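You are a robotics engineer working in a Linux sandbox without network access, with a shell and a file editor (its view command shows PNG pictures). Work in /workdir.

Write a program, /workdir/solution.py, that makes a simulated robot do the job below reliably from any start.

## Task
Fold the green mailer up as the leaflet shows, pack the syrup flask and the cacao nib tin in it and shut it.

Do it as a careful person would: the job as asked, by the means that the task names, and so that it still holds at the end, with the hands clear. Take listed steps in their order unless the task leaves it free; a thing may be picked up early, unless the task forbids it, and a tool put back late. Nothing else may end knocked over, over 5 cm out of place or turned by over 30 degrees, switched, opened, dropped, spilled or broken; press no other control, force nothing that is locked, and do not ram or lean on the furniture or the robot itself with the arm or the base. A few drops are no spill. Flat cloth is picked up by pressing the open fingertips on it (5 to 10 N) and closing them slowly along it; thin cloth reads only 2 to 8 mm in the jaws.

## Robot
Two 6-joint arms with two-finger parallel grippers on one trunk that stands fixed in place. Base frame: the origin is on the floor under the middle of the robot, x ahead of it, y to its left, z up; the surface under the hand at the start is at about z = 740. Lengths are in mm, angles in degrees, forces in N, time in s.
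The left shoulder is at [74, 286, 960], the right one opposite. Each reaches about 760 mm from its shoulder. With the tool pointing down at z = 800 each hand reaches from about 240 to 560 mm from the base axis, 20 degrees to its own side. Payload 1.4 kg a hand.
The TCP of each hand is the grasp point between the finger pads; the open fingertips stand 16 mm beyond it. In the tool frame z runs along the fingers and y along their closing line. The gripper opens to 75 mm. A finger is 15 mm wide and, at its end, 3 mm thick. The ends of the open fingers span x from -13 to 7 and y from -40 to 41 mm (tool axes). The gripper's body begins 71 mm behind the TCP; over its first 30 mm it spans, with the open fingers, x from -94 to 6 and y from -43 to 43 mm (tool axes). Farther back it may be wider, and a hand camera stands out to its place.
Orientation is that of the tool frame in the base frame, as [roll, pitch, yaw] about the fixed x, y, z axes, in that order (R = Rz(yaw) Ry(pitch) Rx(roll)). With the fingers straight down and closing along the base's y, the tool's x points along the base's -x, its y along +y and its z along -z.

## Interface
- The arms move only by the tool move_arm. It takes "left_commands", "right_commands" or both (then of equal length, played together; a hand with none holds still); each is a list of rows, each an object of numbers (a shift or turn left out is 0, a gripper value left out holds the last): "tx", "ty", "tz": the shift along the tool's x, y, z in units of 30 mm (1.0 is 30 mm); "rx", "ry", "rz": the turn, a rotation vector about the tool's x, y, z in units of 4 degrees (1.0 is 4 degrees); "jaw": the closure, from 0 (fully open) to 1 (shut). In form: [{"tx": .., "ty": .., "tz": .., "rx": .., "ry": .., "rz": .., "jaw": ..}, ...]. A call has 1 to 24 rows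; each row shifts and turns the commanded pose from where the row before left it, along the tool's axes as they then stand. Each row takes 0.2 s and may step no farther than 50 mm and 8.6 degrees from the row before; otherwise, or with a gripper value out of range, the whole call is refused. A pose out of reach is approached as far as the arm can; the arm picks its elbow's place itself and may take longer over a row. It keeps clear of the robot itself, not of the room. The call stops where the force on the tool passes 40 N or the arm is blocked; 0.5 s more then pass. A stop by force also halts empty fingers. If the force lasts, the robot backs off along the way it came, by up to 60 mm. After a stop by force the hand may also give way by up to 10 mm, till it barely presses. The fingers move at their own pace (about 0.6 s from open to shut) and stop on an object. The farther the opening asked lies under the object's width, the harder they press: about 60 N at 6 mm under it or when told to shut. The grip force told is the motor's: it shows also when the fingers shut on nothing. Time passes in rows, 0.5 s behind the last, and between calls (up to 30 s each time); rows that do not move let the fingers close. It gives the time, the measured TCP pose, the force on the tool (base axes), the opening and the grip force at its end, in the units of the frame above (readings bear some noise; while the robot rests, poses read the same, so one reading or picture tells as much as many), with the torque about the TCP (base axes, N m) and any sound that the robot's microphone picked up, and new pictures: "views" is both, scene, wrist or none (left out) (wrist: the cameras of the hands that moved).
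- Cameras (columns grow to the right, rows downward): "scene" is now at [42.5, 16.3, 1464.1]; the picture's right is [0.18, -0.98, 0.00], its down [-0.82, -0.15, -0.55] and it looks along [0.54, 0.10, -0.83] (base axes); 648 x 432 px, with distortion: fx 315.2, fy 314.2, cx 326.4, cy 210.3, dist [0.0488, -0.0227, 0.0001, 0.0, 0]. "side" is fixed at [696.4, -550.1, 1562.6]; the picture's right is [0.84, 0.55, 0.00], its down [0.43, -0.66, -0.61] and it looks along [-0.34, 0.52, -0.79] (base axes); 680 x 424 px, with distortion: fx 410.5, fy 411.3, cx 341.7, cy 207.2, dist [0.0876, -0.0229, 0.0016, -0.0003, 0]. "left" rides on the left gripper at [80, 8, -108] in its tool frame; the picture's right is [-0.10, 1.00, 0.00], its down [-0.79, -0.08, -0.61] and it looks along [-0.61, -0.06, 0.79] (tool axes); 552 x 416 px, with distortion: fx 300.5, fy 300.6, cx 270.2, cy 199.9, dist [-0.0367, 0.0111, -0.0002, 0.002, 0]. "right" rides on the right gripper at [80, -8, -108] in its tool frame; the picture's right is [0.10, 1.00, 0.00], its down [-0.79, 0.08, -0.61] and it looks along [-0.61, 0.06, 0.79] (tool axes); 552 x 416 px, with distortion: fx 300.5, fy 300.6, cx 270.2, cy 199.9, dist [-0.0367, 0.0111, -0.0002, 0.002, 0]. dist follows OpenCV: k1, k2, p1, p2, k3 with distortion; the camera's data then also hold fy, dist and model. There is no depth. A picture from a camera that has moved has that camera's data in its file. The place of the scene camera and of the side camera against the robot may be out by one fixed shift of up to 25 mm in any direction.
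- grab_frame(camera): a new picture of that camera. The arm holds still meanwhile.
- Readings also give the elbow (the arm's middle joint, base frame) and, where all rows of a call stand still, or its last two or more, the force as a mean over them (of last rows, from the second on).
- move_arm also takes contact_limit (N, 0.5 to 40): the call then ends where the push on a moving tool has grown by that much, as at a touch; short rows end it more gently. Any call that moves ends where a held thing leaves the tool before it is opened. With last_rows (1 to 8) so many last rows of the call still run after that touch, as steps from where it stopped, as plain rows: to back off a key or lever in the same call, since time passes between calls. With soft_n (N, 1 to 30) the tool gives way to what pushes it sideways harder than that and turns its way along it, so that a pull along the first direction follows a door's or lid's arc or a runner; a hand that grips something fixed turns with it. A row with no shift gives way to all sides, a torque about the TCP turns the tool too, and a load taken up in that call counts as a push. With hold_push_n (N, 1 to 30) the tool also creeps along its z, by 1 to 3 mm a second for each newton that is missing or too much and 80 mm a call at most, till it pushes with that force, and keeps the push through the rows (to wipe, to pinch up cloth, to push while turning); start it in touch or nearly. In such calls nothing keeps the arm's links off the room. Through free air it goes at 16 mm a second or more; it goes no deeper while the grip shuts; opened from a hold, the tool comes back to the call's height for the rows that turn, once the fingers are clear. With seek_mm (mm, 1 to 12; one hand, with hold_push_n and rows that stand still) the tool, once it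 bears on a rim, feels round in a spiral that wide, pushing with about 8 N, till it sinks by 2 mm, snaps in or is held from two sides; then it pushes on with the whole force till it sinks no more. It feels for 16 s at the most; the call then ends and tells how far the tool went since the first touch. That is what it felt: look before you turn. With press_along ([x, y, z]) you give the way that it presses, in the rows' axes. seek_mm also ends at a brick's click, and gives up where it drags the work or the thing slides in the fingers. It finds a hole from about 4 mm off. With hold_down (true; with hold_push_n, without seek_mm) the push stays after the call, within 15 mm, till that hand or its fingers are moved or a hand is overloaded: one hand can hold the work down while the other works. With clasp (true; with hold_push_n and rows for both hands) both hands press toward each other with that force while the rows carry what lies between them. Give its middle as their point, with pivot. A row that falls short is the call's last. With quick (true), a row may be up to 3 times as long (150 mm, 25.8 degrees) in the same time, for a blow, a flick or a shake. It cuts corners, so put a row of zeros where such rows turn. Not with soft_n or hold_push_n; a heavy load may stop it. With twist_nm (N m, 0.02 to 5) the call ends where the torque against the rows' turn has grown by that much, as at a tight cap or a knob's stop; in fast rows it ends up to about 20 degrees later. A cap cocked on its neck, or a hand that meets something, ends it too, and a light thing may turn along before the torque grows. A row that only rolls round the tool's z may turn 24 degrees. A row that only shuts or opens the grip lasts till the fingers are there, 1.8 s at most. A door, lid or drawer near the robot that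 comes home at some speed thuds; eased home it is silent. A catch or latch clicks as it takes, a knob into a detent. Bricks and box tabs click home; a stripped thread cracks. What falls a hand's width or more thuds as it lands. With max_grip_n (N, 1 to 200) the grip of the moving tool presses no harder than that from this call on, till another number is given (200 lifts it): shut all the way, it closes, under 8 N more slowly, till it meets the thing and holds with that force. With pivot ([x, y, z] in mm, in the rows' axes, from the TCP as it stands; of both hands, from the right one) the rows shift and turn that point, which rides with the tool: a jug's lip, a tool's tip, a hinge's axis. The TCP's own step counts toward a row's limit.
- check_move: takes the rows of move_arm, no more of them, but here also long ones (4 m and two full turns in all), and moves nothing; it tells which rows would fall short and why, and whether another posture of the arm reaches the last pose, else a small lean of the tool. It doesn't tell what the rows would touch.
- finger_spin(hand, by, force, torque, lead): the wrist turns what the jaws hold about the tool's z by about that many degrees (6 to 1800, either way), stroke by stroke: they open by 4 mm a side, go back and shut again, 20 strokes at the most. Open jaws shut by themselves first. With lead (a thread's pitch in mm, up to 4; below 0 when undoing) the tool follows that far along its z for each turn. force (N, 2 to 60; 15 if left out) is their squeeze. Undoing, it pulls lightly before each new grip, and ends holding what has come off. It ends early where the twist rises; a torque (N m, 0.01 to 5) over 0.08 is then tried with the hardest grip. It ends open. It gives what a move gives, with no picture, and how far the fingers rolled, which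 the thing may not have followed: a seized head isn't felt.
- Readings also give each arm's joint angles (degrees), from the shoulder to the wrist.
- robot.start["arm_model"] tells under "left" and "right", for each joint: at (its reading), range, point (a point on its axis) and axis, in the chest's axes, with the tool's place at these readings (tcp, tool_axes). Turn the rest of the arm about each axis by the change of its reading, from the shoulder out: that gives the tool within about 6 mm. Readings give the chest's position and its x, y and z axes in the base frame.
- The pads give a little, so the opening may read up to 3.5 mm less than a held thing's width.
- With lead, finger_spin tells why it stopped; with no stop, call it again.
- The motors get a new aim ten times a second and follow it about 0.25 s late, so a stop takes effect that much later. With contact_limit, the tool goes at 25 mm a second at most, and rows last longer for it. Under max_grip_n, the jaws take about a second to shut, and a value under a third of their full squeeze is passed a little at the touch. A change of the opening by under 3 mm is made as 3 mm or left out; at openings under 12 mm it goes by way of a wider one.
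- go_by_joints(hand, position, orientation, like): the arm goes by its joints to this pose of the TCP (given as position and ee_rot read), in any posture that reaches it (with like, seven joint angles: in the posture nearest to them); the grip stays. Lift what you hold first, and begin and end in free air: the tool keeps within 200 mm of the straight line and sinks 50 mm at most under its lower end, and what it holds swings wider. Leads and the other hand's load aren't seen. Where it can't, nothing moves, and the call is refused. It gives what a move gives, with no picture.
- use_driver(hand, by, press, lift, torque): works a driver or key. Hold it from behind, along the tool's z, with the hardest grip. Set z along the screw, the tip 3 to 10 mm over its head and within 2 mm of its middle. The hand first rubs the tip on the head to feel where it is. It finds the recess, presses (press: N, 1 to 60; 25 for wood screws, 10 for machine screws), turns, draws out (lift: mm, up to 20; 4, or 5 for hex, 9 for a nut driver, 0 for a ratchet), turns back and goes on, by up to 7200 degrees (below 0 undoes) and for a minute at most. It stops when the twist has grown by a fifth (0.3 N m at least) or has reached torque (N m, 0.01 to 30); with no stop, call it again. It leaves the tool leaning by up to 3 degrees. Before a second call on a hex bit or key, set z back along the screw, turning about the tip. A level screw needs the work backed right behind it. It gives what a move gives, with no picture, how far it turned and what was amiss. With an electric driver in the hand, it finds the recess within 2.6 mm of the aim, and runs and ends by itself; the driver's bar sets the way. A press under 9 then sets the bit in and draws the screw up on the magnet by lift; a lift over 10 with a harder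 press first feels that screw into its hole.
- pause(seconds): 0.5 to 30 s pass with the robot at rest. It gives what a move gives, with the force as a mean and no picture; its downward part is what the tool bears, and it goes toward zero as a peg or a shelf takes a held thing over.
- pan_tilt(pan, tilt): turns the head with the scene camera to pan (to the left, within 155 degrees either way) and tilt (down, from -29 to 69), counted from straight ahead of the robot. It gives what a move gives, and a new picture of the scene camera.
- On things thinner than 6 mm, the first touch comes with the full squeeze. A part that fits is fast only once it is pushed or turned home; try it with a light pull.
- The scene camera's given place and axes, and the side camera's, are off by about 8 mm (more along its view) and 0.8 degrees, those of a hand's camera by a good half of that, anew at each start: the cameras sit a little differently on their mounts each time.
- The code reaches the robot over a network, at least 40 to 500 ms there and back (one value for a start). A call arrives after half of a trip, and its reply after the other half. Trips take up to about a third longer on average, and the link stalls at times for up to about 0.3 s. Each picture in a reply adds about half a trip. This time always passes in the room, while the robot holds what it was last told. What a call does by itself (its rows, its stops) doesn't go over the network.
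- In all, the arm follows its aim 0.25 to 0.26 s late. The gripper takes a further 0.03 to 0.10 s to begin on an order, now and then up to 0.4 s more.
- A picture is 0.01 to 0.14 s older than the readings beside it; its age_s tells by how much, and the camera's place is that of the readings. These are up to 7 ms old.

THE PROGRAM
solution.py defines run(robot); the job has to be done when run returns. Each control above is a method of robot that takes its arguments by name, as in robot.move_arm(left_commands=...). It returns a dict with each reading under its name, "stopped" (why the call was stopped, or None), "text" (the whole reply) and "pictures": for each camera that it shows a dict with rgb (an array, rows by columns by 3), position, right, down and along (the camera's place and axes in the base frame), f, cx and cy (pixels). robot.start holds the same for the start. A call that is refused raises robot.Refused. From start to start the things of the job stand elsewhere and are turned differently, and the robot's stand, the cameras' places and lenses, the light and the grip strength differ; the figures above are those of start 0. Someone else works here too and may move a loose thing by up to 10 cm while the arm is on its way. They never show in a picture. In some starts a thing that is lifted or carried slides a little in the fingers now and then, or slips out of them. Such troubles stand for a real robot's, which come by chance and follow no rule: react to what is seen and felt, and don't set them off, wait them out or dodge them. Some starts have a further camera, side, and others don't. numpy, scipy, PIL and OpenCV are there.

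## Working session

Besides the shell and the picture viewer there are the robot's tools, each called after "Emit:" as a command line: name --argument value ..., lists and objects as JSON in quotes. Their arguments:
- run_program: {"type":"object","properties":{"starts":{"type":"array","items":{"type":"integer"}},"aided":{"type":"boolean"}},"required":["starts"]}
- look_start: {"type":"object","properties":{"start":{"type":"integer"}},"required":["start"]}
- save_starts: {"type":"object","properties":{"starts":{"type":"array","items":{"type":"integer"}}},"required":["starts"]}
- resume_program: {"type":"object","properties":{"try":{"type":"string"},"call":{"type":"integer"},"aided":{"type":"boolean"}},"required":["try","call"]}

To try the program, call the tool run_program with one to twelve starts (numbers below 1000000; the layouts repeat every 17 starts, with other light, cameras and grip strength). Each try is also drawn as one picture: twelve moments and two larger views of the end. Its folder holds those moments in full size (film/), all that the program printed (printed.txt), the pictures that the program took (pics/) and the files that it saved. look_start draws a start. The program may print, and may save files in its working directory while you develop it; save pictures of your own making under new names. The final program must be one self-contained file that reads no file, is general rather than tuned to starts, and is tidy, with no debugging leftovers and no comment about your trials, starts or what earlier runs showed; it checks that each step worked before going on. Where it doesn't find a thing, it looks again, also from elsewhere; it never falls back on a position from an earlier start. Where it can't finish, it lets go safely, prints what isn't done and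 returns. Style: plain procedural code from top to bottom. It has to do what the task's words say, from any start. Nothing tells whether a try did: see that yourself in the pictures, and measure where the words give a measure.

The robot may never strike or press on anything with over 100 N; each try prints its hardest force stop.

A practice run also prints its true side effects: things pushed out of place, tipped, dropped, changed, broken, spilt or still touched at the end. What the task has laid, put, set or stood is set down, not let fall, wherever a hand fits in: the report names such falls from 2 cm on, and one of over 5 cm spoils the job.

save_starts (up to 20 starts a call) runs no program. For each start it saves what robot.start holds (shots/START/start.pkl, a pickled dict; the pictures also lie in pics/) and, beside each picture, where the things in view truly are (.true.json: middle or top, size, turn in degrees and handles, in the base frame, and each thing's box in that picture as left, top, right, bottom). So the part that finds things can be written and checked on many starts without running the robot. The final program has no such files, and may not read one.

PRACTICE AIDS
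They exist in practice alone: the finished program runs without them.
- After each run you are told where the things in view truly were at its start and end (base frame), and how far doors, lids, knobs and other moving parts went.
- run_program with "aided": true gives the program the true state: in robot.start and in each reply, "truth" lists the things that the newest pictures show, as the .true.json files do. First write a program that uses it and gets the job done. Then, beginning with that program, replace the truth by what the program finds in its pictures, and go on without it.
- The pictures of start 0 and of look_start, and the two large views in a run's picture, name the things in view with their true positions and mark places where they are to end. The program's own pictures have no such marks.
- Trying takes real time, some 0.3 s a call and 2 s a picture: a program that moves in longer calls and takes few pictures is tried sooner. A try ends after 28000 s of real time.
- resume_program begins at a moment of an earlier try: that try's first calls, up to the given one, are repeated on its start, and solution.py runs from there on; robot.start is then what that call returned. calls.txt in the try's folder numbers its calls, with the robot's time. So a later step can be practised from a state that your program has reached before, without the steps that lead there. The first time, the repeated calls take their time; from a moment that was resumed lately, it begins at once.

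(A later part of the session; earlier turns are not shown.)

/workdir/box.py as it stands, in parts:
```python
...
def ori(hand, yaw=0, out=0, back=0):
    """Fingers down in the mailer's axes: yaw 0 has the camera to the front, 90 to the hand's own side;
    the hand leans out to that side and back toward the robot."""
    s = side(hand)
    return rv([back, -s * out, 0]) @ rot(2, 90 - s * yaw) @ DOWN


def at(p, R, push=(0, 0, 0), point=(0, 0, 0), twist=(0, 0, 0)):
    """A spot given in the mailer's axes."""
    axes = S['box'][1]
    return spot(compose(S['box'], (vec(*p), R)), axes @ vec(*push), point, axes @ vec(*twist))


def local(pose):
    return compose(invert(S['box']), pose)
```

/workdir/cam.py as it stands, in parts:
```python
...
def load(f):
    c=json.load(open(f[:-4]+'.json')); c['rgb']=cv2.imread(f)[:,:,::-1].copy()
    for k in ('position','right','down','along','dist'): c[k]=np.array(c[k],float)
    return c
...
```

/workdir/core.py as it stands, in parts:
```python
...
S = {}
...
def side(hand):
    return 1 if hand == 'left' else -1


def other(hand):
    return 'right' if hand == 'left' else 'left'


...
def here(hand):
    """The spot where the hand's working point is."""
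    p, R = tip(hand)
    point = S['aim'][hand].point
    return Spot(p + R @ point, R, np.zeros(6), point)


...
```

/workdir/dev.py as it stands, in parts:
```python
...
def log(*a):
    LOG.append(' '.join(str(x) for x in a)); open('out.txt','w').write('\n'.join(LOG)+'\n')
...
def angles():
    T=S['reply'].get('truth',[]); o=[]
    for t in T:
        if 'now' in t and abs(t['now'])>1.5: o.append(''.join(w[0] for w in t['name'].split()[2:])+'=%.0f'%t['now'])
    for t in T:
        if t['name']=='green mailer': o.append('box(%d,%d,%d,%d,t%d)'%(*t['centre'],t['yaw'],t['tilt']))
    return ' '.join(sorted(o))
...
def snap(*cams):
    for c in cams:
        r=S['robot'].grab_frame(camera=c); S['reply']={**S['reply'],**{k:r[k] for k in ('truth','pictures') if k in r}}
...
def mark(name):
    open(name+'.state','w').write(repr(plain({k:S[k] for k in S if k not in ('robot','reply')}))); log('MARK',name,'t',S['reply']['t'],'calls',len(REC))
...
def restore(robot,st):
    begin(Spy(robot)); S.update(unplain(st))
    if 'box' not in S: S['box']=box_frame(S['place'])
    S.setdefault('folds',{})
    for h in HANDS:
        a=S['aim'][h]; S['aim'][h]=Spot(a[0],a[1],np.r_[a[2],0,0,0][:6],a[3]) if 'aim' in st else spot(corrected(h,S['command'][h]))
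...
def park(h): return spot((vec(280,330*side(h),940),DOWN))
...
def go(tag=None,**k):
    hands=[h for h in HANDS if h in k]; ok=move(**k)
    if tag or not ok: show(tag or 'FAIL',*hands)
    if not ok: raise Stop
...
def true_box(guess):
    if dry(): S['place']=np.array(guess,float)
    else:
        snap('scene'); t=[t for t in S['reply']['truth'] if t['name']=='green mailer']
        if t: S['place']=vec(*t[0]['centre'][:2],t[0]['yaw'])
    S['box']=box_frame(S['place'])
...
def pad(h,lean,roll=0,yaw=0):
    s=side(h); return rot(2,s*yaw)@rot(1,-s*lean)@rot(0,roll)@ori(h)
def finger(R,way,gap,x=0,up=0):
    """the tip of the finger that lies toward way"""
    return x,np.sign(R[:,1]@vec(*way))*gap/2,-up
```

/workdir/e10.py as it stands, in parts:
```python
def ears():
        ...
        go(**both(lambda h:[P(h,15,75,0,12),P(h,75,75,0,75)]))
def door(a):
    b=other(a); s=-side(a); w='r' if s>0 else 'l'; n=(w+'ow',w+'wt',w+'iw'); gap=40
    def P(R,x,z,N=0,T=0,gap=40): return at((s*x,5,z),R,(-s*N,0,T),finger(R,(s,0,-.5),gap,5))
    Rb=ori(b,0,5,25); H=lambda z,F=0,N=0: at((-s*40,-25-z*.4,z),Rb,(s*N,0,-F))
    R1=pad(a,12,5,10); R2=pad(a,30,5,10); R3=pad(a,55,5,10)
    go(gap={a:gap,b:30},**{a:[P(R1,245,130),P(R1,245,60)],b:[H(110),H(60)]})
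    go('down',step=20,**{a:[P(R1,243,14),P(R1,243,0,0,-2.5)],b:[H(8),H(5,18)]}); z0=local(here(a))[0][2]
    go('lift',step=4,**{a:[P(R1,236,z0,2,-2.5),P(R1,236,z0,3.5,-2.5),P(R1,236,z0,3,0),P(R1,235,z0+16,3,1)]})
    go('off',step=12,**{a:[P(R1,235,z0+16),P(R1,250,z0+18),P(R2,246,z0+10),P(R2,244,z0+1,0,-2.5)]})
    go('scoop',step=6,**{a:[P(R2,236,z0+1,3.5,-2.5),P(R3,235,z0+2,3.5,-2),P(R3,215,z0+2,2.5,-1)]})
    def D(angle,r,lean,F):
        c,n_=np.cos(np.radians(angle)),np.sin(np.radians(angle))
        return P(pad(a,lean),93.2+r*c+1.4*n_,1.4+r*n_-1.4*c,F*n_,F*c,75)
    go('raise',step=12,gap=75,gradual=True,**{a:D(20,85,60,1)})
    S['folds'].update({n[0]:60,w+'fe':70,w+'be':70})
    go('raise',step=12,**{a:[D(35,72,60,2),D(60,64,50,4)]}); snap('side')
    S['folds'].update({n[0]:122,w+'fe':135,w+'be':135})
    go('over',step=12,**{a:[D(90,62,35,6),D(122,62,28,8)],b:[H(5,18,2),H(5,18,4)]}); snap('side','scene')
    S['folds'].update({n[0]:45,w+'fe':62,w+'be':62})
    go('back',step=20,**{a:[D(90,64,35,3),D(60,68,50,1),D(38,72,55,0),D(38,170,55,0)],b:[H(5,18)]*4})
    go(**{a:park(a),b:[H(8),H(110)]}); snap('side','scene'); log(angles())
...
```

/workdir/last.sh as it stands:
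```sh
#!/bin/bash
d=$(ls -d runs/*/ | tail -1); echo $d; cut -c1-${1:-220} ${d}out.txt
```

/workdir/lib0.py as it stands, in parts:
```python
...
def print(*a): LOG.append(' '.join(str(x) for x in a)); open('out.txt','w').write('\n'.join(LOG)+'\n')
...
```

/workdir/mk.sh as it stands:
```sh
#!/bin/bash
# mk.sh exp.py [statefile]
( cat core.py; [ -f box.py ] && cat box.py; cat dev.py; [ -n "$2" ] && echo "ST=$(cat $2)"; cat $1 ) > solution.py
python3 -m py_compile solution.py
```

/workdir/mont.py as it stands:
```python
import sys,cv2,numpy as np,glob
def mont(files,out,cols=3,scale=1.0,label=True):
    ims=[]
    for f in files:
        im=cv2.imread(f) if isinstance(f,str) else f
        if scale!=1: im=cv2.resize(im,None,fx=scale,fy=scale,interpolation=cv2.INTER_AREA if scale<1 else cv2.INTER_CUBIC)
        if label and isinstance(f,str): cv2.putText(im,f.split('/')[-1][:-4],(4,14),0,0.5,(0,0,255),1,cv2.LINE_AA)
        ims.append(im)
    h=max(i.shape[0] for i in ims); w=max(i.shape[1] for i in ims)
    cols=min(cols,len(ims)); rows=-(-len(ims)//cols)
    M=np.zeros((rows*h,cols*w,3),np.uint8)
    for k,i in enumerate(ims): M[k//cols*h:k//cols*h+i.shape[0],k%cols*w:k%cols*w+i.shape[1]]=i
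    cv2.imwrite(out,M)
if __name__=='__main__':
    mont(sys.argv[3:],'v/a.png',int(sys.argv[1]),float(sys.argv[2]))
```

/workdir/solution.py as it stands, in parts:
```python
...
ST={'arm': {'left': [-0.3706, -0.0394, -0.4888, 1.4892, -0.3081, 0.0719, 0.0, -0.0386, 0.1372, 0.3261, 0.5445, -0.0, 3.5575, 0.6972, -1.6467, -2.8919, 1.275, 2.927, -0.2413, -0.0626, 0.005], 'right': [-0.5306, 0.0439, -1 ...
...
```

```bash
cd /workdir && sed -i 's/Rb=ori(b,0,5,25); H=lambda z,F=0,N=0: at((-s\*40,-25-z\*.4,z)/Rb=ori(b,0,12,15); H=lambda z,F=0,N=0: at((-s*50-s*z*.2,-15-z*.25,z)/' e10.py && ./mk.sh e10.py runs/030_start1/walls.state && python3 dry.py 17,18 | cut -c1-230
```

```text
1 t4 lr 17 | boxl 7.8 f+1.1 lfe 16 | boxr 7.8 f-1.1 rfe 16
2 t6 lr 3 | ik 10 r [ 13  32 147  -6  60 107] 2 | boxl 5.4 f-1.1 low 2 | boxr 5.4 f+1.1 row 2
    ^ on
3 t7 lr 4 | ik 11 r [ 12  33 145  -5  60 107] 0 | boxl -3.9 f+1.1 lfe 0 | boxr -3.9 f-1.1 rfe 0
    ^ ear
4 t9 lr 4 | ik 10 r [ 13  32 147  -6  59 107] 3 | boxl -9.2 f+1.2 lfe 0 | boxr -9.2 f-1.2 rfe 0
    ^ off
5 t10 lr 4 | boxl 7.8 f+1.1 lfe 0 | boxr 7.8 f-1.1 rfe 0
6 t13 lr 7 | boxl 7.8 f-1.1 lbe 6 | boxr 7.8 f+1.1 rbe 6
7 t14 lr 3 | boxl 5.4 f+1.1 low 2 | boxr 5.4 f-1.1 row 2
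    ^ on
8 t16 lr 4 | boxl -3.9 f-1.1 lbe 0 | boxr -3.9 f+1.1 rbe 0
    ^ ear
9 t17 lr 4 | boxl -9.2 f-1.2 lbe 0 | boxr -9.2 f+1.2 rbe 0
    ^ off
10 t19 lr 4 | boxl 7.8 f-1.1 lbe 0 | boxr 7.8 f+1.1 rbe 0
    
    MARK ears t 18.8 calls 10
11 t23 lr 17
12 t25 lr 8 | plate 29.9 cam  l 7
    ^ down
13 t28 r 9
    ^ lift
14 t31 r 9
    ^ off
15 t33 r 10 | boxr 6.5 f-1.1 riw 9
    ^ scoop
16 t35 r 5 | table 2.8 f-1.1 r 0 | boxr -0.0 f-1.1 riw 0
    ^ raise
17 t37 r 7 | boxr 6.8 f-1.1 riw 6
    ^ raise
18 t40 lr 8 | hands 18.1 f-1.3 f+1.0 7 | cmd -5.5 j5 f+1.3 7 | plate 30.9 cam  l 1 | boxr 3.9 f+1.2 riw 7
    ^ over
19 t43 lr 13 | hands 28.7 body f+1.0 0 | cmd 15.4 j5 f+1.2 0 | plate 29.9 cam  l 2
    ^ back
20 t46 lr 12 | plate 33.7 cam  l 1
    
    MARK door t 46.4 calls 20
```

```bash
cd /workdir && python3 - <<'E'
s=open('e10.py').read()
i=s.index('def door(a):')
new='''def holder(b):
    s=side(b); Rb=ori(b,0,20,12)
    return lambda z,F=0,N=0: at((-s*45-s*z*.3,-12-z*.2,z),Rb,(s*N,0,-F))
def door(a,stay=False):
    b=other(a); s=-side(a); w='r' if s>0 else 'l'; n=(w+'ow',w+'wt',w+'iw'); gap=40
    def P(R,x,z,N=0,T=0,gap=40): return at((s*x,5,z),R,(-s*N,0,T),finger(R,(s,0,-.5),gap,5))
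    H=holder(b)
    R1=pad(a,12,5,10); R2=pad(a,30,5,10); R3=pad(a,55,5,10)
    go(gap={a:gap,b:30},**{a:[P(R1,245,130),P(R1,245,60)],b:[H(110),H(60)]})
    go('down',step=20,**{a:[P(R1,243,14),P(R1,243,0,0,-2.5)],b:[H(8),H(5,18)]}); z0=local(here(a))[0][2]
    go('lift',step=4,**{a:[P(R1,236,z0,2,-2.5),P(R1,236,z0,3.5,-2.5),P(R1,236,z0,3,0),P(R1,235,z0+16,3,1)]})
    go('off',step=12,**{a:[P(R1,235,z0+16),P(R1,250,z0+18),P(R2,246,z0+10),P(R2,244,z0+1,0,-2.5)]})
    go('scoop',step=6,**{a:[P(R2,236,z0+1,3.5,-2.5),P(R3,235,z0+2,3.5,-2),P(R3,215,z0+2,2.5,-1)]})
    def D(angle,r,lean,F):
        c,n_=np.cos(np.radians(angle)),np.sin(np.radians(angle))
        return P(pad(a,lean),93.2+r*c+1.4*n_,1.4+r*n_-1.4*c,F*n_,F*c,75)
    go('raise',step=12,gap=75,gradual=True,**{a:D(20,85,60,1)})
    S['folds'].update({n[0]:60,w+'fe':70,w+'be':70})
    go('raise',step=12,**{a:[D(35,72,60,2),D(60,64,50,4)]}); snap('side')
    S['folds'].update({n[0]:118,w+'fe':130,w+'be':130})
    go('over',step=12,**{a:[D(90,62,40,6),D(118,62,30,8)],b:[H(5,18,1),H(5,18,3)]}); snap('side')
    S['folds'].update({n[0]:45,w+'fe':62,w+'be':62})
    go('back',step=20,**{a:[D(90,64,40,3),D(60,68,50,1),D(38,72,55,0),D(38,170,55,0)],b:[H(5,18)]*4})
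    if not stay: go(**{a:park(a),b:[H(8),H(110)]})
    snap('side','scene'); log(angles())
def wrap(a):
    b=other(a); s=-side(a); w='r' if s>0 else 'l'; n=(w+'ow',w+'wt',w+'iw'); gap=56
    def W(lean,x,z,N=0,T=0,gap=56):
        R=pad(a,lean); return at((s*x,0,z),R,(-s*N,0,-T),finger(R,(s,0,-.5),gap))
    def F(*f): S['folds'].update(zip(n,f))
    go(gap=gap,**{a:[W(55,270,110),W(68,250,45)]})
    F(70,25,25); go('w1',step=15,**{a:[W(68,180,35),W(68,115,45,2.5)]}); snap('side')
    F(90,25,25); go('w2',step=12,**{a:W(55,96,52,5,.5)}); snap('side')
    F(90,40,40); go('w3',step=12,**{a:W(25,96,56,4,2)}); snap('side')
    F(90,55,55); go('w4',step=12,**{a:W(0,96,52,3,3)}); snap('side'); mark('w4')
    F(90,70,70); go('w5',step=8,gap=40,gradual=True,**{a:W(0,96,25,2,3,40)}); snap('side')
    F(90,90,90); go('w6',step=3,gap=20,gradual=True,**{a:W(0,96,22,1,2,20)})
    go('w7',gap=0,max_grip_n=15,rest=6,**{a:W(0,96,22,0,1,10)}); snap('side','scene',a,b); log(angles()); mark('w7')
def main(robot):
    restore(robot,ST); S['folds']=dict(fw=55,bw=55); true_box((368,8,-90))
    ears(); true_box((368,8,-90)); log(angles()); mark('ears')
    door('left'); true_box((368,8,-90)); mark('ldoor')
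    door('right',True); mark('rdoor')
    wrap('right')
'''
open('e10.py','w').write(s[:i]+new)
E
./mk.sh e10.py runs/030_start1/walls.state && python3 dry.py 28,31,33,35 | cut -c1-230 | tail -62
```

```text
9 t17 lr 4 | boxl -9.2 f-1.2 lbe 0 | boxr -9.2 f+1.2 rbe 0
    ^ off
10 t19 lr 4 | boxl 7.8 f-1.1 lbe 0 | boxr 7.8 f+1.1 rbe 0
    
    MARK ears t 18.8 calls 10
11 t23 lr 17
12 t26 lr 9 | plate 29.0 cam  r 8 | boxr 12.4 f-1.1 base 8
    ^ down
13 t28 l 9 | boxr 12.4 f-1.1 base 0
    ^ lift
14 t31 l 8 | boxr 12.4 f-1.1 base 1
    ^ off
15 t33 l 10 | boxl 6.1 f+1.1 liw 9 | boxr 12.4 f-1.1 base 1
    ^ scoop
16 t35 l 5 | table 2.4 f+1.1 l 0 | boxl -0.4 f+1.1 liw 0 | boxr 12.4 f-1.1 base 0
    ^ raise
17 t37 l 6 | boxl 6.8 f+1.1 liw 5 | boxr 12.4 f-1.1 base 5
    ^ raise
18 t39 lr 7 | hands 30.3 f-1.0 f+1.4 6 | cmd 27.7 f-1.0 body 6 | plate 29.2 cam  r 0 | boxl 5.2 f-1.2 liw 6 | boxr 12.4 f-1.1 base 6
    ^ over
19 t43 lr 13 | plate 29.0 cam  r 2 | boxr 12.4 f-1.1 base 12
    ^ back
20 t46 lr 12 | plate 32.8 cam  r 1 | boxr 13.1 f-1.1 base 1
    
    MARK ldoor t 46.0 calls 20
21 t49 lr 11
22 t51 lr 8 | plate 36.6 cam  l 7 | boxl -1.0 f+1.3 lbe 7
    ^ down
23 t54 r 9 | boxl -1.0 f+1.3 lbe 0
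    ^ lift
24 t57 r 9 | boxl -1.0 f+1.3 lbe 0
    ^ off
25 t59 r 10 | boxl -1.0 f+1.3 lbe 1 | boxr 6.5 f-1.1 riw 9
    ^ scoop
26 t61 r 5 | table 2.8 f-1.1 r 0 | boxl -1.0 f+1.3 lbe 0 | boxr -0.0 f-1.1 riw 0
    ^ raise
27 t63 r 7 | boxl -1.0 f+1.3 lbe 6 | boxr 6.8 f-1.1 riw 6
    ^ raise
28 t66 lr 8 | hands 30.3 f-1.4 f+1.0 7 | cmd 22.6 j5 f+1.1 7 | plate 37.1 cam  l 1 | boxl -1.0 f+1.3 lbe 7 | boxr 5.2 f+1.2 riw 7
    ^ over
29 t69 lr 13 | plate 36.6 cam  l 2 | boxl -1.0 f+1.3 lbe 12
    ^ back
    
    MARK rdoor t 69.2 calls 29
30 t71 r 4 | boxl -1.0 f+1.3 lbe 0
31 t74 r 10 | boxl -1.0 f+1.3 lbe 9 | boxr 11.1 f+1.1 riw 9
    ^ w1
32 t75 r 3 | boxl -1.0 f+1.3 lbe 2 | boxr 12.1 f-1.1 rbe 2
    ^ w2
33 t77 r 5 | boxl -1.0 f+1.3 lbe 4 | boxr 10.5 f-1.1 row 4
    ^ w3
34 t78 r 4 | boxl -1.0 f+1.3 lbe 3 | boxr 2.0 f-1.1 rwt 3
    ^ w4
    MARK w4 t 78.4 calls 34
35 t80 r 4 | boxl -1.0 f+1.3 lbe 3 | boxr 1.0 f-1.2 rbe 3
    ^ w5
36 t81 r 2 | boxl -1.0 f+1.3 lbe 1 | boxr -1.0 f-1.2 rbe 1
    ^ w6
37 t83 r 7 | boxl -1.0 f+1.3 lbe 0 | boxr -5.9 f+1.1 riw 0
    ^ w7
    
    MARK w7 t 83.4 calls 37
```

```bash
cd /workdir && sed -i 's/at((-s\*45-s\*z\*.3,-12-z\*.2,z)/at((-s*38-s*z*.3,-8-z*.2,z)/' e10.py && ./mk.sh e10.py runs/030_start1/walls.state && python3 dry.py 28,31,33,35 | cut -c1-230 | grep -E "hands|cmd"
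```

```text
18 t39 lr 7 | hands 23.4 f-1.0 f+1.4 6 | cmd 21.9 f-1.1 j5 6 | plate 32.7 cam  r 0 | boxl 5.2 f-1.2 liw 6 | boxr 12.4 f-1.1 base 6
19 t43 lr 13 | hands 34.0 f-1.0 body 0 | plate 32.5 cam  r 2 | boxr 12.4 f-1.1 base 12
28 t66 lr 8 | hands 23.4 f-1.4 f+1.0 7 | cmd 14.9 j5 f+1.2 7 | boxl 2.1 f+1.3 lbe 7 | boxr 5.2 f+1.2 riw 7
29 t69 lr 13 | hands 34.0 body f+1.0 0 | boxl 2.1 f+1.3 lbe 12
34 t78 r 4 | hands 39.5 body f+1.4 3 | boxl 2.1 f+1.3 lbe 3 | boxr 2.0 f-1.1 rwt 3
```

View /workdir/v/a.png

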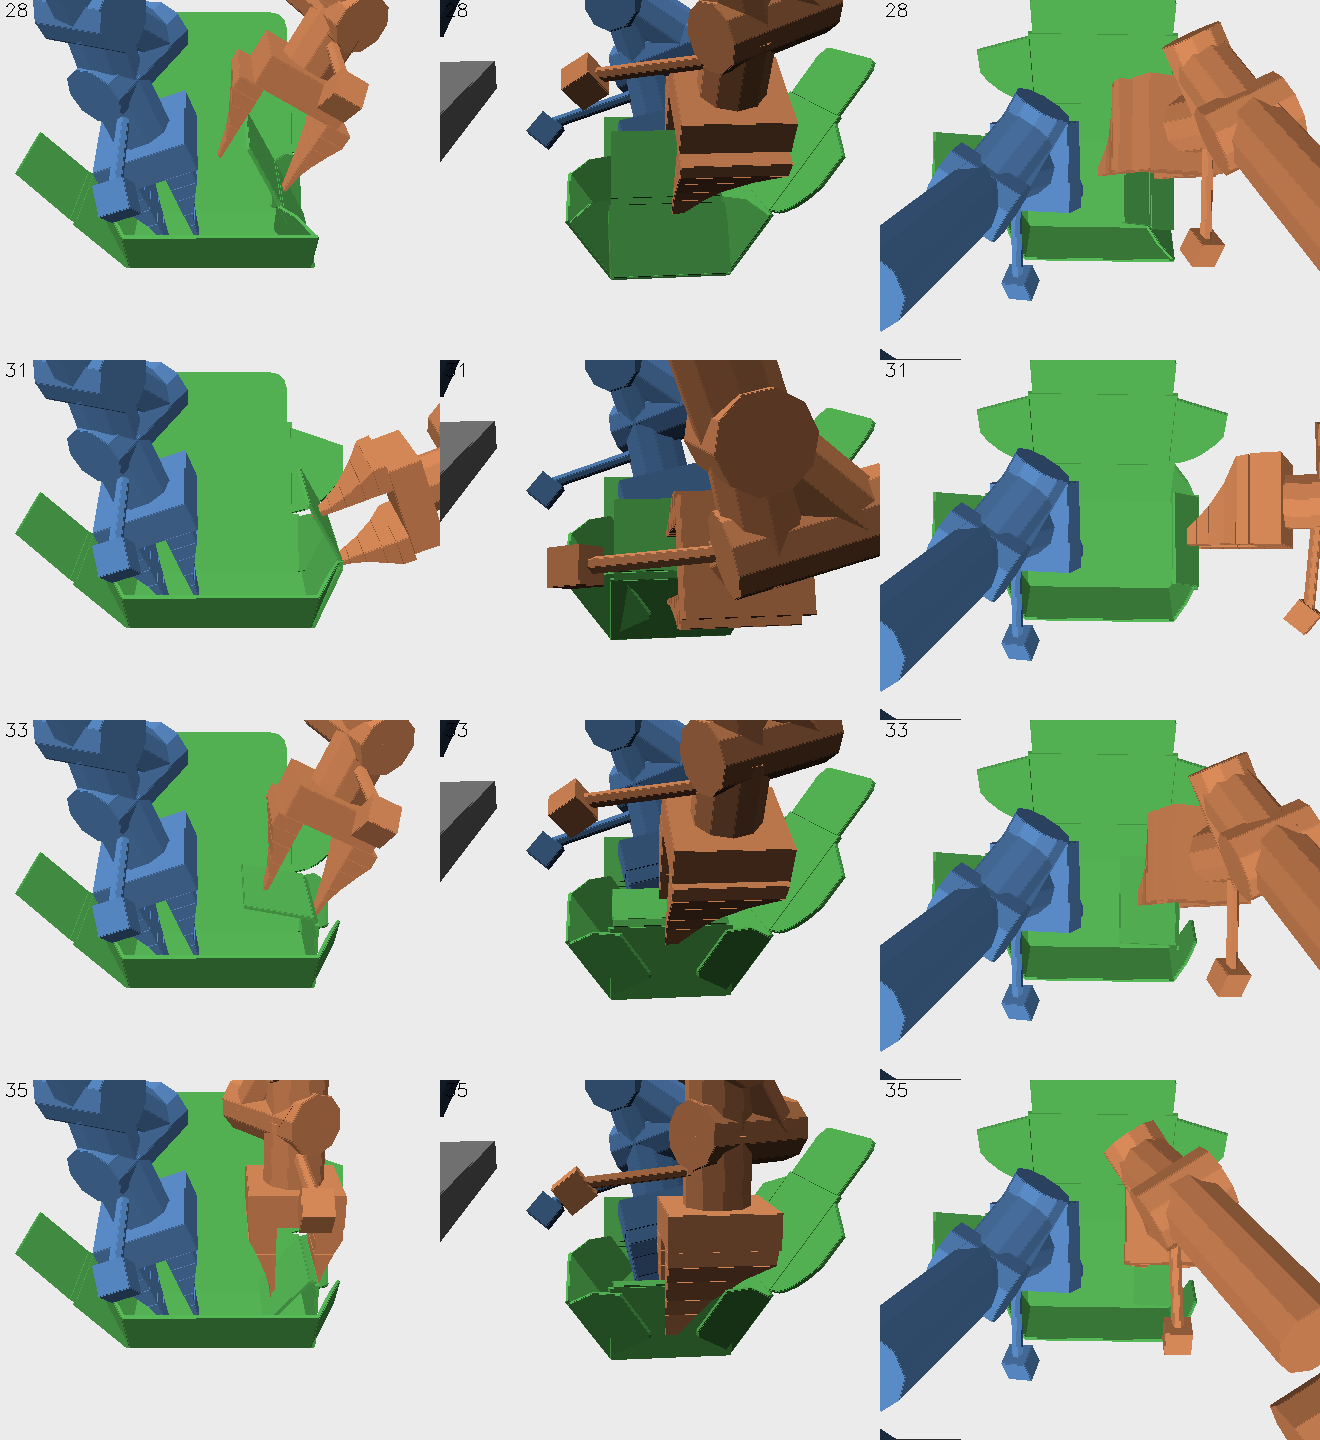

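Emit:
resume_program --try "runs/030_start1" --call 54 --aided true

```text
start 1: the program ran to its end; ended at 145 s after 16 calls; force stops 0; side effects: kit box is still touched; picture: runs/031_start1/film.png
truly, at the start (base frame, mm): green mailer middle [377.0, 31.0, 741.0], turned -87.0 degrees; syrup flask middle [363.0, 335.0, 751.0], turned 62.0 degrees; green mailer inside top [381.0, 31.0, 743.0], turned -87.0 degrees; cacao nib tin middle [369.0, -333.0, 750.0], turned 85.0 degrees; green mailer left outer wall middle [370.0, 159.0, 741.0], turned to -0.0 degrees (shut 90.0, open 0.0); green mailer left wall top middle [368.0, 197.0, 741.0], turned to 0.0 degrees (shut 90.0, open 0.0); green mailer right front ear middle [294.0, -89.0, 741.0], turned to -0.0 degrees (shut 90.0, open 0.0); green mailer left inner wall middle [366.0, 234.0, 741.0], turned to 0.0 degrees (shut 90.0, open 0.0); green mailer right outer wall middle [384.0, -97.0, 741.0], turned to -0.0 degrees (shut 90.0, open 0.0); green mailer right wall top middle [386.0, -134.0, 741.0], turned to 0.0 degrees (shut 90.0, open 0.0); green mailer left front ear middle [281.0, 141.0, 741.0], turned to -0.0 degrees (shut 90.0, open 0.0); green mailer right inner wall middle [388.0, -172.0, 741.0], turned to 0.0 degrees (shut 90.0, open 0.0); green mailer left back ear middle [460.0, 151.0, 741.0], turned to 0.0 degrees (shut 90.0, open 0.0); green mailer front wall middle [287.0, 26.0, 741.0], turned to 0.0 degrees (shut 90.0, open 0.0); green mailer right back ear middle [473.0, -79.0, 741.0], turned to 0.0 degrees (shut 90.0, open 0.0); green mailer back wall middle [468.0, 36.0, 741.0], turned to -0.0 degrees (shut 90.0, open 0.0)
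truly, at the end (base frame, mm): green mailer middle [351.0, 9.0, 741.0], turned -92.0 degrees; syrup flask middle [363.0, 335.0, 751.0], turned 62.0 degrees; green mailer inside top [355.0, 9.0, 743.0], turned -92.0 degrees; cacao nib tin middle [369.0, -333.0, 750.0], turned 85.0 degrees; green mailer left inner wall middle [357.0, 212.0, 742.0], turned to 0.6 degrees (shut 90.0, open 0.0); green mailer left wall top middle [356.0, 175.0, 742.0], turned to 0.6 degrees (shut 90.0, open 0.0); green mailer front wall middle [283.0, 11.0, 774.0], turned to 69.6 degrees (shut 90.0, open 0.0); green mailer right outer wall middle [348.0, -119.0, 743.0], turned to 2.2 degrees (shut 90.0, open 0.0); green mailer right front ear middle [284.0, -104.0, 774.0], turned to 10.7 degrees (shut 90.0, open 0.0); green mailer back wall middle [422.0, 7.0, 773.0], turned to 65.3 degrees (shut 90.0, open 0.0); green mailer left outer wall middle [355.0, 137.0, 742.0], turned to 0.0 degrees (shut 90.0, open 0.0); green mailer right back ear middle [418.0, -108.0, 772.0], turned to 0.3 degrees (shut 90.0, open 0.0); green mailer right wall top middle [346.0, -157.0, 744.0], turned to 0.6 degrees (shut 90.0, open 0.0); green mailer left back ear middle [424.0, 122.0, 772.0], turned to 1.4 degrees (shut 90.0, open 0.0); green mailer left front ear middle [291.0, 125.0, 774.0], turned to 12.5 degrees (shut 90.0, open 0.0); green mailer right inner wall middle [345.0, -194.0, 747.0], turned to 0.5 degrees (shut 90.0, open 0.0)
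truly, parts that move: green mailer left outer wall turns from 90 (shut) to 0 (open) degrees: -0 at the start, -1.5 to 0.5 on the way, 0 at the end; green mailer left wall top turns from 90 (shut) to 0 (open) degrees: 0 at the start, 0 to 1 on the way, 0.6 at the end; green mailer right front ear turns from 90 (shut) to 0 (open) degrees: -0 at the start, -3 to 28.7 on the way, 10.7 at the end; green mailer left inner wall turns from 90 (shut) to 0 (open) degrees: 0 at the start, 0 to 1.1 on the way, 0.6 at the end; green mailer right outer wall turns from 90 (shut) to 0 (open) degrees: -0 at the start, -0 to 2.8 on the way, 2.2 at the end; green mailer right wall top turns from 90 (shut) to 0 (open) degrees: 0 at the start, 0 to 1.3 on the way, 0.6 at the end; green mailer left front ear turns from 90 (shut) to 0 (open) degrees: -0 at the start, -1.4 to 31.6 on the way, 12.5 at the end; green mailer right inner wall turns from 90 (shut) to 0 (open) degrees: 0 at the start, 0 to 1.3 on the way, 0.5 at the end
```

```bash
cd /workdir && ./last.sh 260; ls runs/031_start1/pics
```

```text
runs/031_start1/
on t 123.0 | l [-122.6  -28.1    3.8] lag [10.6  6.1  1.2] F [-11.6  -5.5  17.4] o 75 | r [123.6 -24.6   5.8] lag [-11.6   2.6  -0.8] F [11.7 -2.  17. ] o 75 | box(368,8,741,-90,t0) bw=56 fw=71
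ear t 124.6 | l [-120.   -30.5    4.4] lag [8.  8.5 0.6] F [-6.8 -5.6 12.5] o 14 | r [122.  -28.8   5.8] lag [-10.    6.8  -0.8] F [ 6.6 -5.1 11.4] o 14 | box(368,8,741,-90,t0) bw=56 fw=86 lfe=32 rfe=29
off t 126.7 | l [-116.7  -15.2    5.5] lag [ 4.7 -6.8 -0.5] F [-2.7  0.4  6.7] o 75 | r [118.  -13.9   7.7] lag [-6.  -8.1 -2.7] F [5.  0.6 9.2] o 75 | box(378,8,741,-90,t0) bw=56 fw=71 lfe=12 rfe=11
on t 132.0 | l [-123.3   20.8    5.2] lag [11.3  1.2 -0.2] F [-4.1 -0.4 10.1] o 75 | r [123.   20.3   5.7] lag [-11.    1.7  -0.7] F [ 5.2 -0.7  9.8] o 75 | box(377,9,741,-91,t0) lfe=12 rfe=11
ear t 133.7 | l [-120.6   35.9    6.2] lag [  8.6 -13.9  -1.2] F [-4.3  3.9  9. ] o 14 | r [119.7  39.    7.4] lag [ -7.7 -17.   -2.4] F [6.7 2.4 8.3] o 14 | box(363,9,742,-92,t0) lbe=15 lfe=12 rbe=7 rfe=11
off t 135.7 | l [-119.3   21.7    5.9] lag [ 7.3  0.3 -0.9] F [-2.5 -2.9  5.4] o 75 | r [120.1  22.3   6.1] lag [-8.1 -0.3 -1.1] F [ 3.1 -2.8  8.1] o 75 | box(351,9,742,-92,t0) bw=65 lfe=12
box(351,9,742,-92,t0) lfe=12 rfe=11 row=2
MARK ears t 137.4 calls 14
down t 144.9 | l [-242.5    4.7    0.4] lag [0. 0. 0.] F [-0.2 -0.7  4. ] o 40 | r [ 46.2 -14.5   5.6] lag [0. 0. 0.] F [ 0.4  1.  21.8] o 30 | box(351,9,741,-92,t0) bw=65 fw=70 lfe=12 rfe=11 row=2 hed as far as the arm can: row 9 (row 9: the arm would meet th
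stopped
078_side.json
078_side.png
079_scene.json
079_scene.png
084_side.json
084_side.png
091_side.json
091_side.png
094_scene.json
094_scene.png
```

View /workdir/runs/031_start1/film.png

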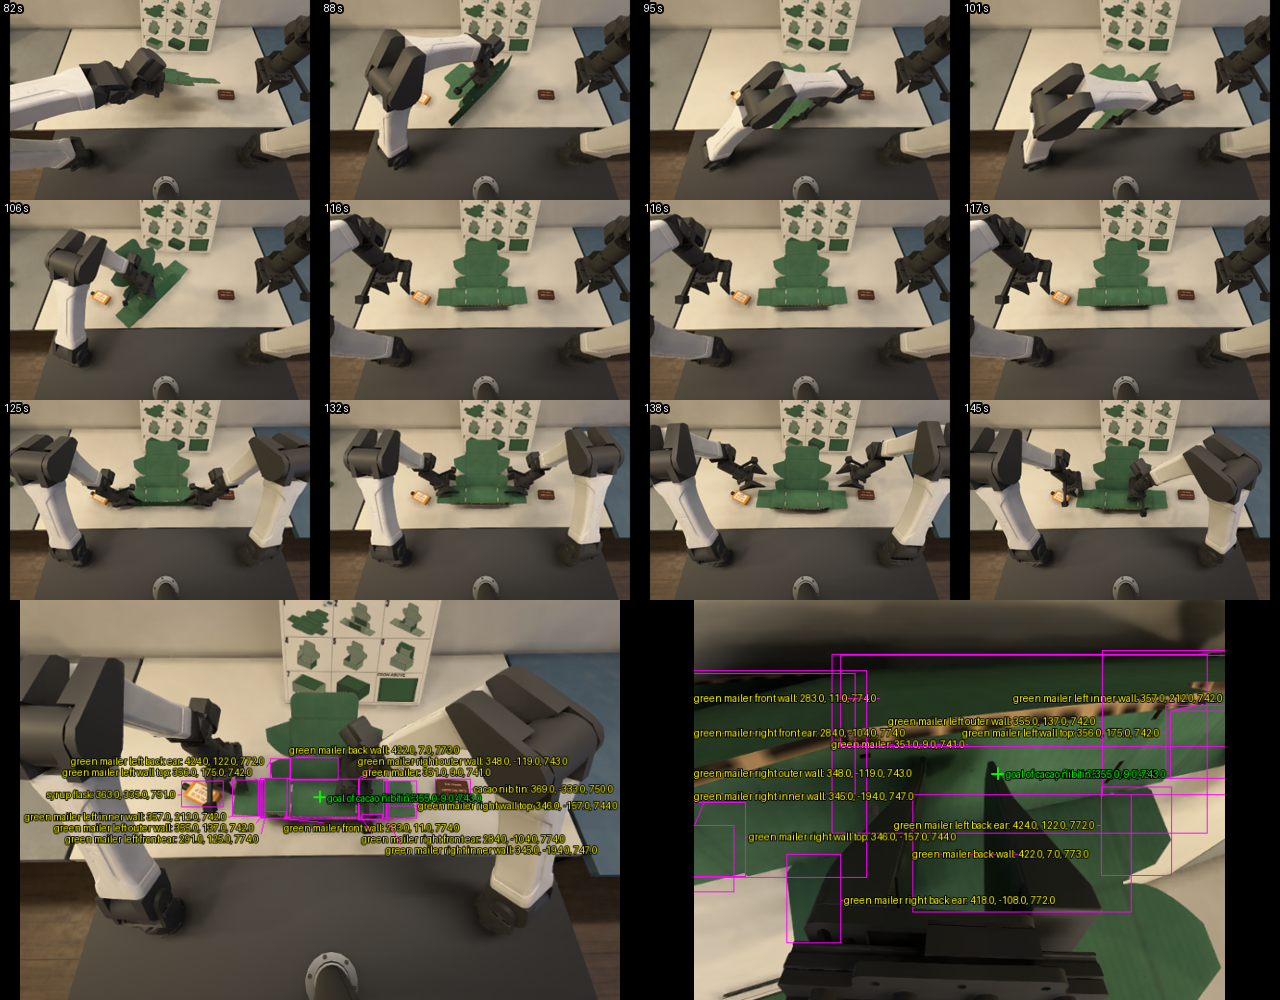

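```bash
cd /workdir && tail -4 runs/030_start1/out.txt | cut -c1-250; python3 - <<'E'
import pickle
R=pickle.load(open('runs/031_start1/rec.pkl','rb'))
for i,(n,k,c,o) in enumerate(R):
    T=o.get('truth',[])
    print(i,n,o.get('t'),' '.join(''.join(w[0] for w in t['name'].split()[2:])+'=%.1f'%t['now'] for t in T if 'now' in t and t['name'].split()[-1] in('ear','wall') and 'inner' not in t['name']))
print(R[-1][3]['text'][-600:])
E
python3 mont.py 2 1 runs/031_start1/pics/078_side.png runs/031_start1/pics/084_side.png runs/031_start1/pics/091_side.png runs/031_start1/pics/094_scene.png; ls runs/031_start1/film
```

```text
open t 111.6 | l [-36.5 -58.8  -2.4] lag [1.5 2.3 3.8] F [ 0.2 -1.2 -0.2] o 75 | box(368,8,741,-90,t0) bw=56 fw=71 row=2
away t 115.9 | l [-329.6  -94.1  198.3] lag [-0.4 -0.9  1.7] F [ 0.7 -2.3 -1.5] o 75 | box(368,8,741,-90,t0) row=2
box(368,8,741,-90,t0) row=2
MARK walls t 115.9 calls 16
0 grab_frame None lfe=-1.4 low=0.0 lbe=0.2 rfe=-1.1 row=2.3 rbe=1.3
1 move_arm 121.5 rfe=-1.1 lfe=-1.4 low=0.0 row=2.3 lbe=0.2 fw=70.8 rbe=1.3 bw=56.0
2 move_arm 123.0 rfe=-1.1 lfe=-1.4 low=-0.0 row=-0.0 fw=70.6 lbe=0.2 rbe=1.3 bw=56.0
3 move_arm 124.6 lfe=31.5 rfe=28.7 low=-0.0 row=-0.0 lbe=0.2 rbe=1.3 fw=86.3 bw=56.0
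4 grab_frame None lfe=31.6 rfe=28.5 low=-0.0 row=-0.0 lbe=0.2 rbe=1.3 fw=86.3 bw=56.0
5 move_arm 126.7 lfe=12.5 rfe=10.7 low=-0.0 row=-0.0 fw=70.7 lbe=0.2 rbe=1.3 bw=56.3
6 move_arm 128.3 rfe=10.7 lfe=12.5 row=2.2 low=-0.0 lbe=0.2 rbe=1.3 fw=70.7
7 move_arm 130.6 rbe=1.3 lbe=0.2 low=-0.0 row=2.2 lfe=12.5 rfe=10.7
8 move_arm 132.0 rbe=1.3 lbe=0.2 low=-0.0 row=-0.0 lfe=12.5 rfe=10.7
9 move_arm 133.7 rbe=7.1 lbe=14.6 low=-0.0 row=-0.0 lfe=12.5 rfe=10.7
10 grab_frame None rbe=7.1 lbe=14.5 low=-0.0 row=-0.0 lfe=12.5 rfe=10.7
11 move_arm 135.7 rbe=0.3 lbe=1.4 low=-0.0 row=-0.0 bw=65.4 lfe=12.5
12 move_arm 137.4 rbe=0.3 lbe=1.4 low=-0.0 row=2.2 lfe=12.5 rfe=10.7
13 grab_frame None rbe=0.3 lbe=1.4 low=-0.0 row=2.2 lfe=12.5 rfe=10.7
14 move_arm 142.2 rfe=10.7 fw=69.6 row=2.2 rbe=0.3 bw=65.4 low=-0.0 lbe=1.4 lfe=12.5
15 move_arm 144.9 fw=69.6 row=2.2 rfe=10.7 bw=65.3 low=0.0 rbe=0.3 lbe=1.4 lfe=12.5
, -0.4, 21.8]
right_ft_torque: [-0.32, 0.06, -0.01]
right_opening: 29.7
right_grasp_force: 0.0
right_joint angles: [37.4, 29.6, 0.0, 125.0, 1.1, 82.4, 41.9]
right_elbow: [180.1, -209.1, 1189.0]
right hand out of reach, approached as far as the arm can: row 9 (row 9: the arm would meet the robot's body; short by 4.0 mm and 1.0 degrees)
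left joints allow a turn about the tool's z of: [140.0, -110.0]
right joints allow a turn about the tool's z of: [70.0, -170.0]
chest position: [-0.4, -0.1, 960.0]
chest axes: [[1.0, 0.0, 0.0003], [0.0, 1.0, 0.0], [-0.0003, 0.0, 1.0]]
head pan, tilt: [-0.4, 63.8]
00_82s.png
01_88s.png
02_95s.png
03_101s.png
04_106s.png
05_116s.png
06_116s.png
07_117s.png
08_125s.png
09_132s.png
10_138s.png
11_145s.png
```

View /workdir/v/a.png

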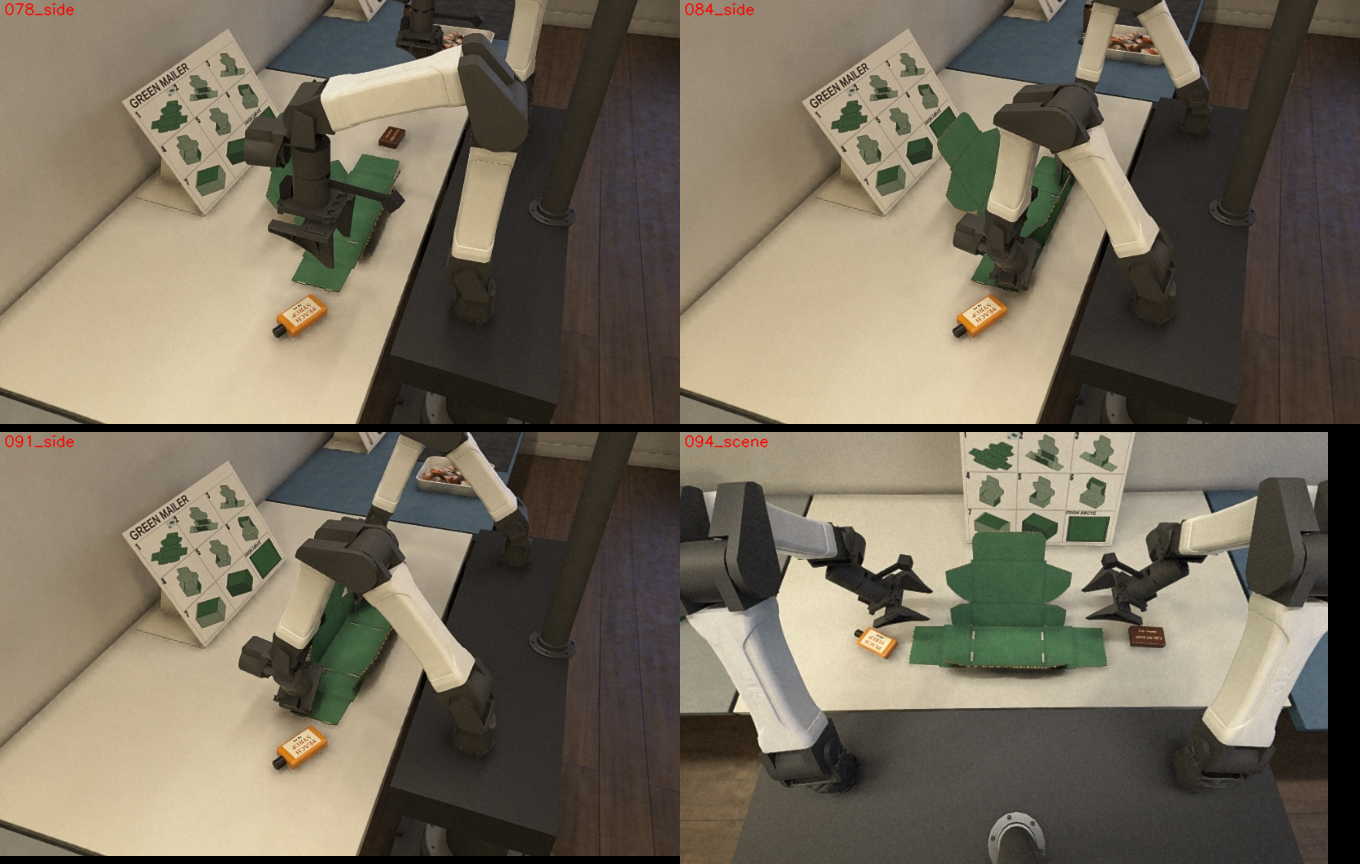

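```bash
cd /workdir && for r in 028 029 030; do echo == $r; cut -c1-200 runs/${r}_start1/out.txt; done; tail -32 runs/029_start1/solution.py | cut -c1-220
```

```text
== 028
shut t 96.4 | l [-30.6  55.    6.7] lag [-2.4  1.5 -6.7] F [ 0.  -1.2  0.8] o 2 | box(349,-2,796,-89,t73) bw=73 fw=10 row=2
turn t 98.9 | l [-30.3  55.    1.7] lag [-2.7  1.5 -1.7] F [-2.2  0.9  0.5] o 2 | box(317,-6,796,-52,t70) bw=69 fw=4 row=2
over t 101.1 | l [-27.1  50.2 -18.6] lag [-5.9  6.3 18.6] F [  0.3 -12.4  -3.9] o 2 | box(338,8,798,-51,t91) bw=91 fw=17 low=3 row=3
held t 109.9 | l [-26.8  50.1 -18.2] lag [-6.2  6.4 18.2] F [  1.3 -10.8  -3.6] o 2 | box(338,8,798,-51,t91) bw=91 fw=17 row=2
open t 113.9 | l [-32.6  55.7  -2.4] lag [-0.4  0.8  2.4] F [-0.1  0.   0.2] o 70 | box(318,-3,789,-55,t56) bw=56 fw=8 rbe=3 row=2
over t 118.7 | l [-35.4  68.5  19.4] lag [  2.4 -12.  -19.4] F [-1.9 -0.8 -3.5] o 2 | box(405,64,772,-54,t32) bw=44 fw=86 rfe=-2 row=2
open t 123.3 | l [-33.6  58.3  -1.1] lag [ 0.6 -1.8  1.1] F [-0.3  0.4  0.7] o 70 | box(337,17,781,-52,t44) bw=44 fw=35 row=3
over t 128.8 | l [-39.6  66.9  42.6] lag [  6.6 -10.4 -42.6] F [-1.7  1.2 -4.5] o 2 | box(424,85,753,-55,t11) bw=43 fw=119 rfe=-3 row=3
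open t 134.0 | l [-34.5  57.5  -1.5] lag [ 1.5 -1.   1.5] F [ 0.3 -0.   0.4] o 70 | box(352,32,781,-52,t43) bw=43 fw=48 row=3
later t 145.2 | l [-34.3  57.3  -1.6] lag [ 1.3 -0.8  1.6] F [ 0.9  0.6 -0.4] o 70 | box(352,32,781,-52,t43) bw=43 fw=48 row=3
MARK tipped t 145.2 calls 16
== 029
lower t 86.7 | l [-32.6  61.3   2.2] lag [-2.4 -4.8 -2.2] F [-2.2  0.   2.4] o 2 | box(350,-54,817,-32,t74) bw=60 fw=6 l=12 liw=9 low=2 lwt=10 row=2
press t 88.3 | l [-29.2  54.9  -4.3] lag [-5.8  1.6  4.3] F [ 3.6 -9.1 -0.3] o 2 | box(355,-47,798,-30,t85) bw=85 fw=6 liw=6 low=2 lwt=7 row=2
over t 90.4 | l [-28.2  51.9  13.8] lag [ -6.8   4.6 -13.8] F [  2.8 -13.1  -3.5] o 2 | box(374,-15,790,-30,t121) bw=121 fw=-4
over t 92.2 | l [-29.4  47.7   9.1] lag [-5.6  8.8 -9.1] F [ -0.2 -12.1 -10.3] o 2 | box(381,-2,781,-29,t141) bw=138 fw=-5 l=3 low=-2
over t 94.0 | l [-23.7  40.5 -13.6] lag [-11.3  16.   13.6] F [ -1.3 -12.5 -17.4] o 3 | box(390,6,786,-29,t170) bw=140 fw=-11 l=30 lbe=-5 row=2
MARK over t 94.0 calls 8
open t 100.0 | l [-30.8  55.1   0.3] lag [-4.2  1.4 -0.3] F [-0.5 -0.2  0.5] o 75 | box(356,-74,795,-42,t70) bw=70 l=10 row=2
== 030
lower t 86.3 | l [-31.9  59.4  -3.7] lag [-3.1 -2.9  3.7] F [-3.   0.9  1.4] o 2 | box(369,-16,847,-43,t65) bw=41 fw=6 l=13 row=3
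press t 88.3 | l [-32.6  55.7 -11.7] lag [-2.4  0.8 11.7] F [ 5.2 -9.3 -0.1] o 2 | box(378,-3,799,-42,t87) bw=86 fw=6 row=2
over t 91.2 | l [-33.1  54.3   7.7] lag [-1.9  2.2 -7.7] F [ -4.3  -6.1 -10.2] o 2 | box(411,34,782,-42,t140) bw=137 fw=-7 l=3
back t 95.0 | l [-35.3  53.8  -3. ] lag [0.3 2.7 3. ] F [-3.5  0.3  1.4] o 2 | box(356,-25,788,-42,t55) bw=57 fw=2 row=2
open t 96.2 | l [-33.4  54.2  -1.3] lag [-1.6  2.3  1.3] F [ 0.1  0.2 -0.6] o 10 | box(357,-24,789,-42,t57) bw=56 row=2
out t 99.2 | l [-34.8 -86.3  -0. ] lag [-0.2 -2.2  1.4] F [ 3.3 -0.7 -1.8] o 10 | box(357,-24,789,-42,t56) bw=56 row=2
shut t 100.8 | l [-35.2 -85.7   0.5] lag [ 0.2 -2.8  0.9] F [ 0.9 -0.3 -0.9] o 2 | box(356,-24,789,-42,t56) bw=56 row=2
down t 103.7 | l [-37.4 -69.4  -6.2] lag [ 2.4 12.9  7.6] F [ 1.3 -1.3  3.9] o 2 | box(396,35,741,-43,t0) bw=56 fw=87 row=2
over t 105.9 | l [-42.7 -62.3  -5.3] lag [7.7 5.8 6.7] F [-0.4 -1.3  5.4] o 2 | box(402,48,741,-43,t0) bw=56 fw=136 rfe=-3 row=2
turn t 110.2 | l [-38.8 -63.1  -5. ] lag [3.8 6.6 6.4] F [0.4 1.4 0.4] o 2 | box(368,7,742,-89,t0) bw=56 fw=81 row=2
open t 111.6 | l [-36.5 -58.8  -2.4] lag [1.5 2.3 3.8] F [ 0.2 -1.2 -0.2] o 75 | box(368,8,741,-90,t0) bw=56 fw=71 row=2
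away t 115.9 | l [-329.6  -94.1  198.3] lag [-0.4 -0.9  1.7] F [ 0.7 -2.3 -1.5] o 75 | box(368,8,741,-90,t0) row=2
box(368,8,741,-90,t0) row=2
MARK walls t 115.9 calls 16
def run(robot):
    try: main(robot)
    except Stop: log('stopped')
def A(*n): return [ang(k) for k in n]
def dry(): return globals().get('DRY')
def true_place(guess):
    if dry(): S['place']=np.array(guess,float)
    else: snap('scene'); S['place']=truth_place(S['reply'])
    S['box']=box_frame(S['place'])
ST={'arm': {'left': [-0.3706, -0.0394, -0.4888, 1.4892, -0.3081, 0.0719, 0.0, -0.0386, 0.1372, 0.3261, 0.5445, -0.0, 3.5575, 0.6972, -1.6467, -2.8919, 1.275, 2.927, -0.2413, -0.0626, 0.005], 'right': [-0.5306, 0.0439, -1
def tilted(edge,y,yaw,angle):
    R=rot(2,yaw)@rot(0,-angle); return vec(*edge)-R@vec(0,y,0),R
def main(robot):
    restore(robot,ST); snap('scene'); a='right'; b=other(a); s=-side(a)
    RB=rot(0,90)@ori(b,90,10); GB=(vec(-s*35,-56.5+1,CARD/2),RB)
    def hang(x,h,beta,F=0,M=0,yaw=-30,y=-50):
        S['box']=tilted((x,y,TABLE+h),56.5,yaw,beta); S['folds']=dict(bw=beta-np.degrees(np.arcsin(h/241)))
        p,R=compose(S['box'],GB); c=vec(x,y,TABLE+h)+S['box'][1]@[-s*35,0,0]
        return spot((c,R),(0,0,-F),R.T@(c-p),M*S['box'][1][:,0])
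    go('lower',step=25,**{b:[hang(370,150,55,1,-100,-90-s*6,s*8),hang(345,90,65,2,-200,-80,0),hang(345,40,75,3,-250,-55,-20),hang(350,25,80,3,-300)]})
    go('press',step=15,**{b:[hang(350,0,90,9,-380)]})
    for beta in (120,140,160): go('over',step=15,**{b:[hang(350,0,beta,beta*.09,-4.2*beta)]})
    snap('side','scene'); mark('over')
    if not dry() and ang('bw')<148:
        g=hang(350,0,90,5); go(**{b:[g,hang(350,0,70)]}); go('open',gap=75,rest=3,**{b:S['aim'][b]}); return
    Ra=rot(2,-90)@ori(a,90,15)
    def P(beta,up,F=0):
        return spot((compose(tilted((350,-50,TABLE+1.4),56.5,-30,beta),(vec(50,-20,-1.4-up),np.eye(3)))[0],Ra),(0,0,-F))
    go('A',gap=0,**{a:[P(160,90),P(160,10)]}); go('touch',**{a:[P(160,0,8)]})
    g=hang(350,0,160); go('open',gap=16,rest=2,**{b:g}); go('out',**{b:[g._replace(p=g.p-85*g.R[:,2]),spot((vec(380,220,930),hang(350,0,120).R))]})
    go('flat',step=10,**{a:[P(175,0,12)]}); go('flat',step=10,**{a:[P(178,0,20)]}); snap('side','scene')
    go('up',step=15,**{a:[P(160,0,8),P(140,0,6),P(120,0,4),P(100,0,2)]}); go('up',step=15,**{a:[P(80,0),P(70,30)]}); snap('side','scene'); show('end',a); mark('tipped')
```

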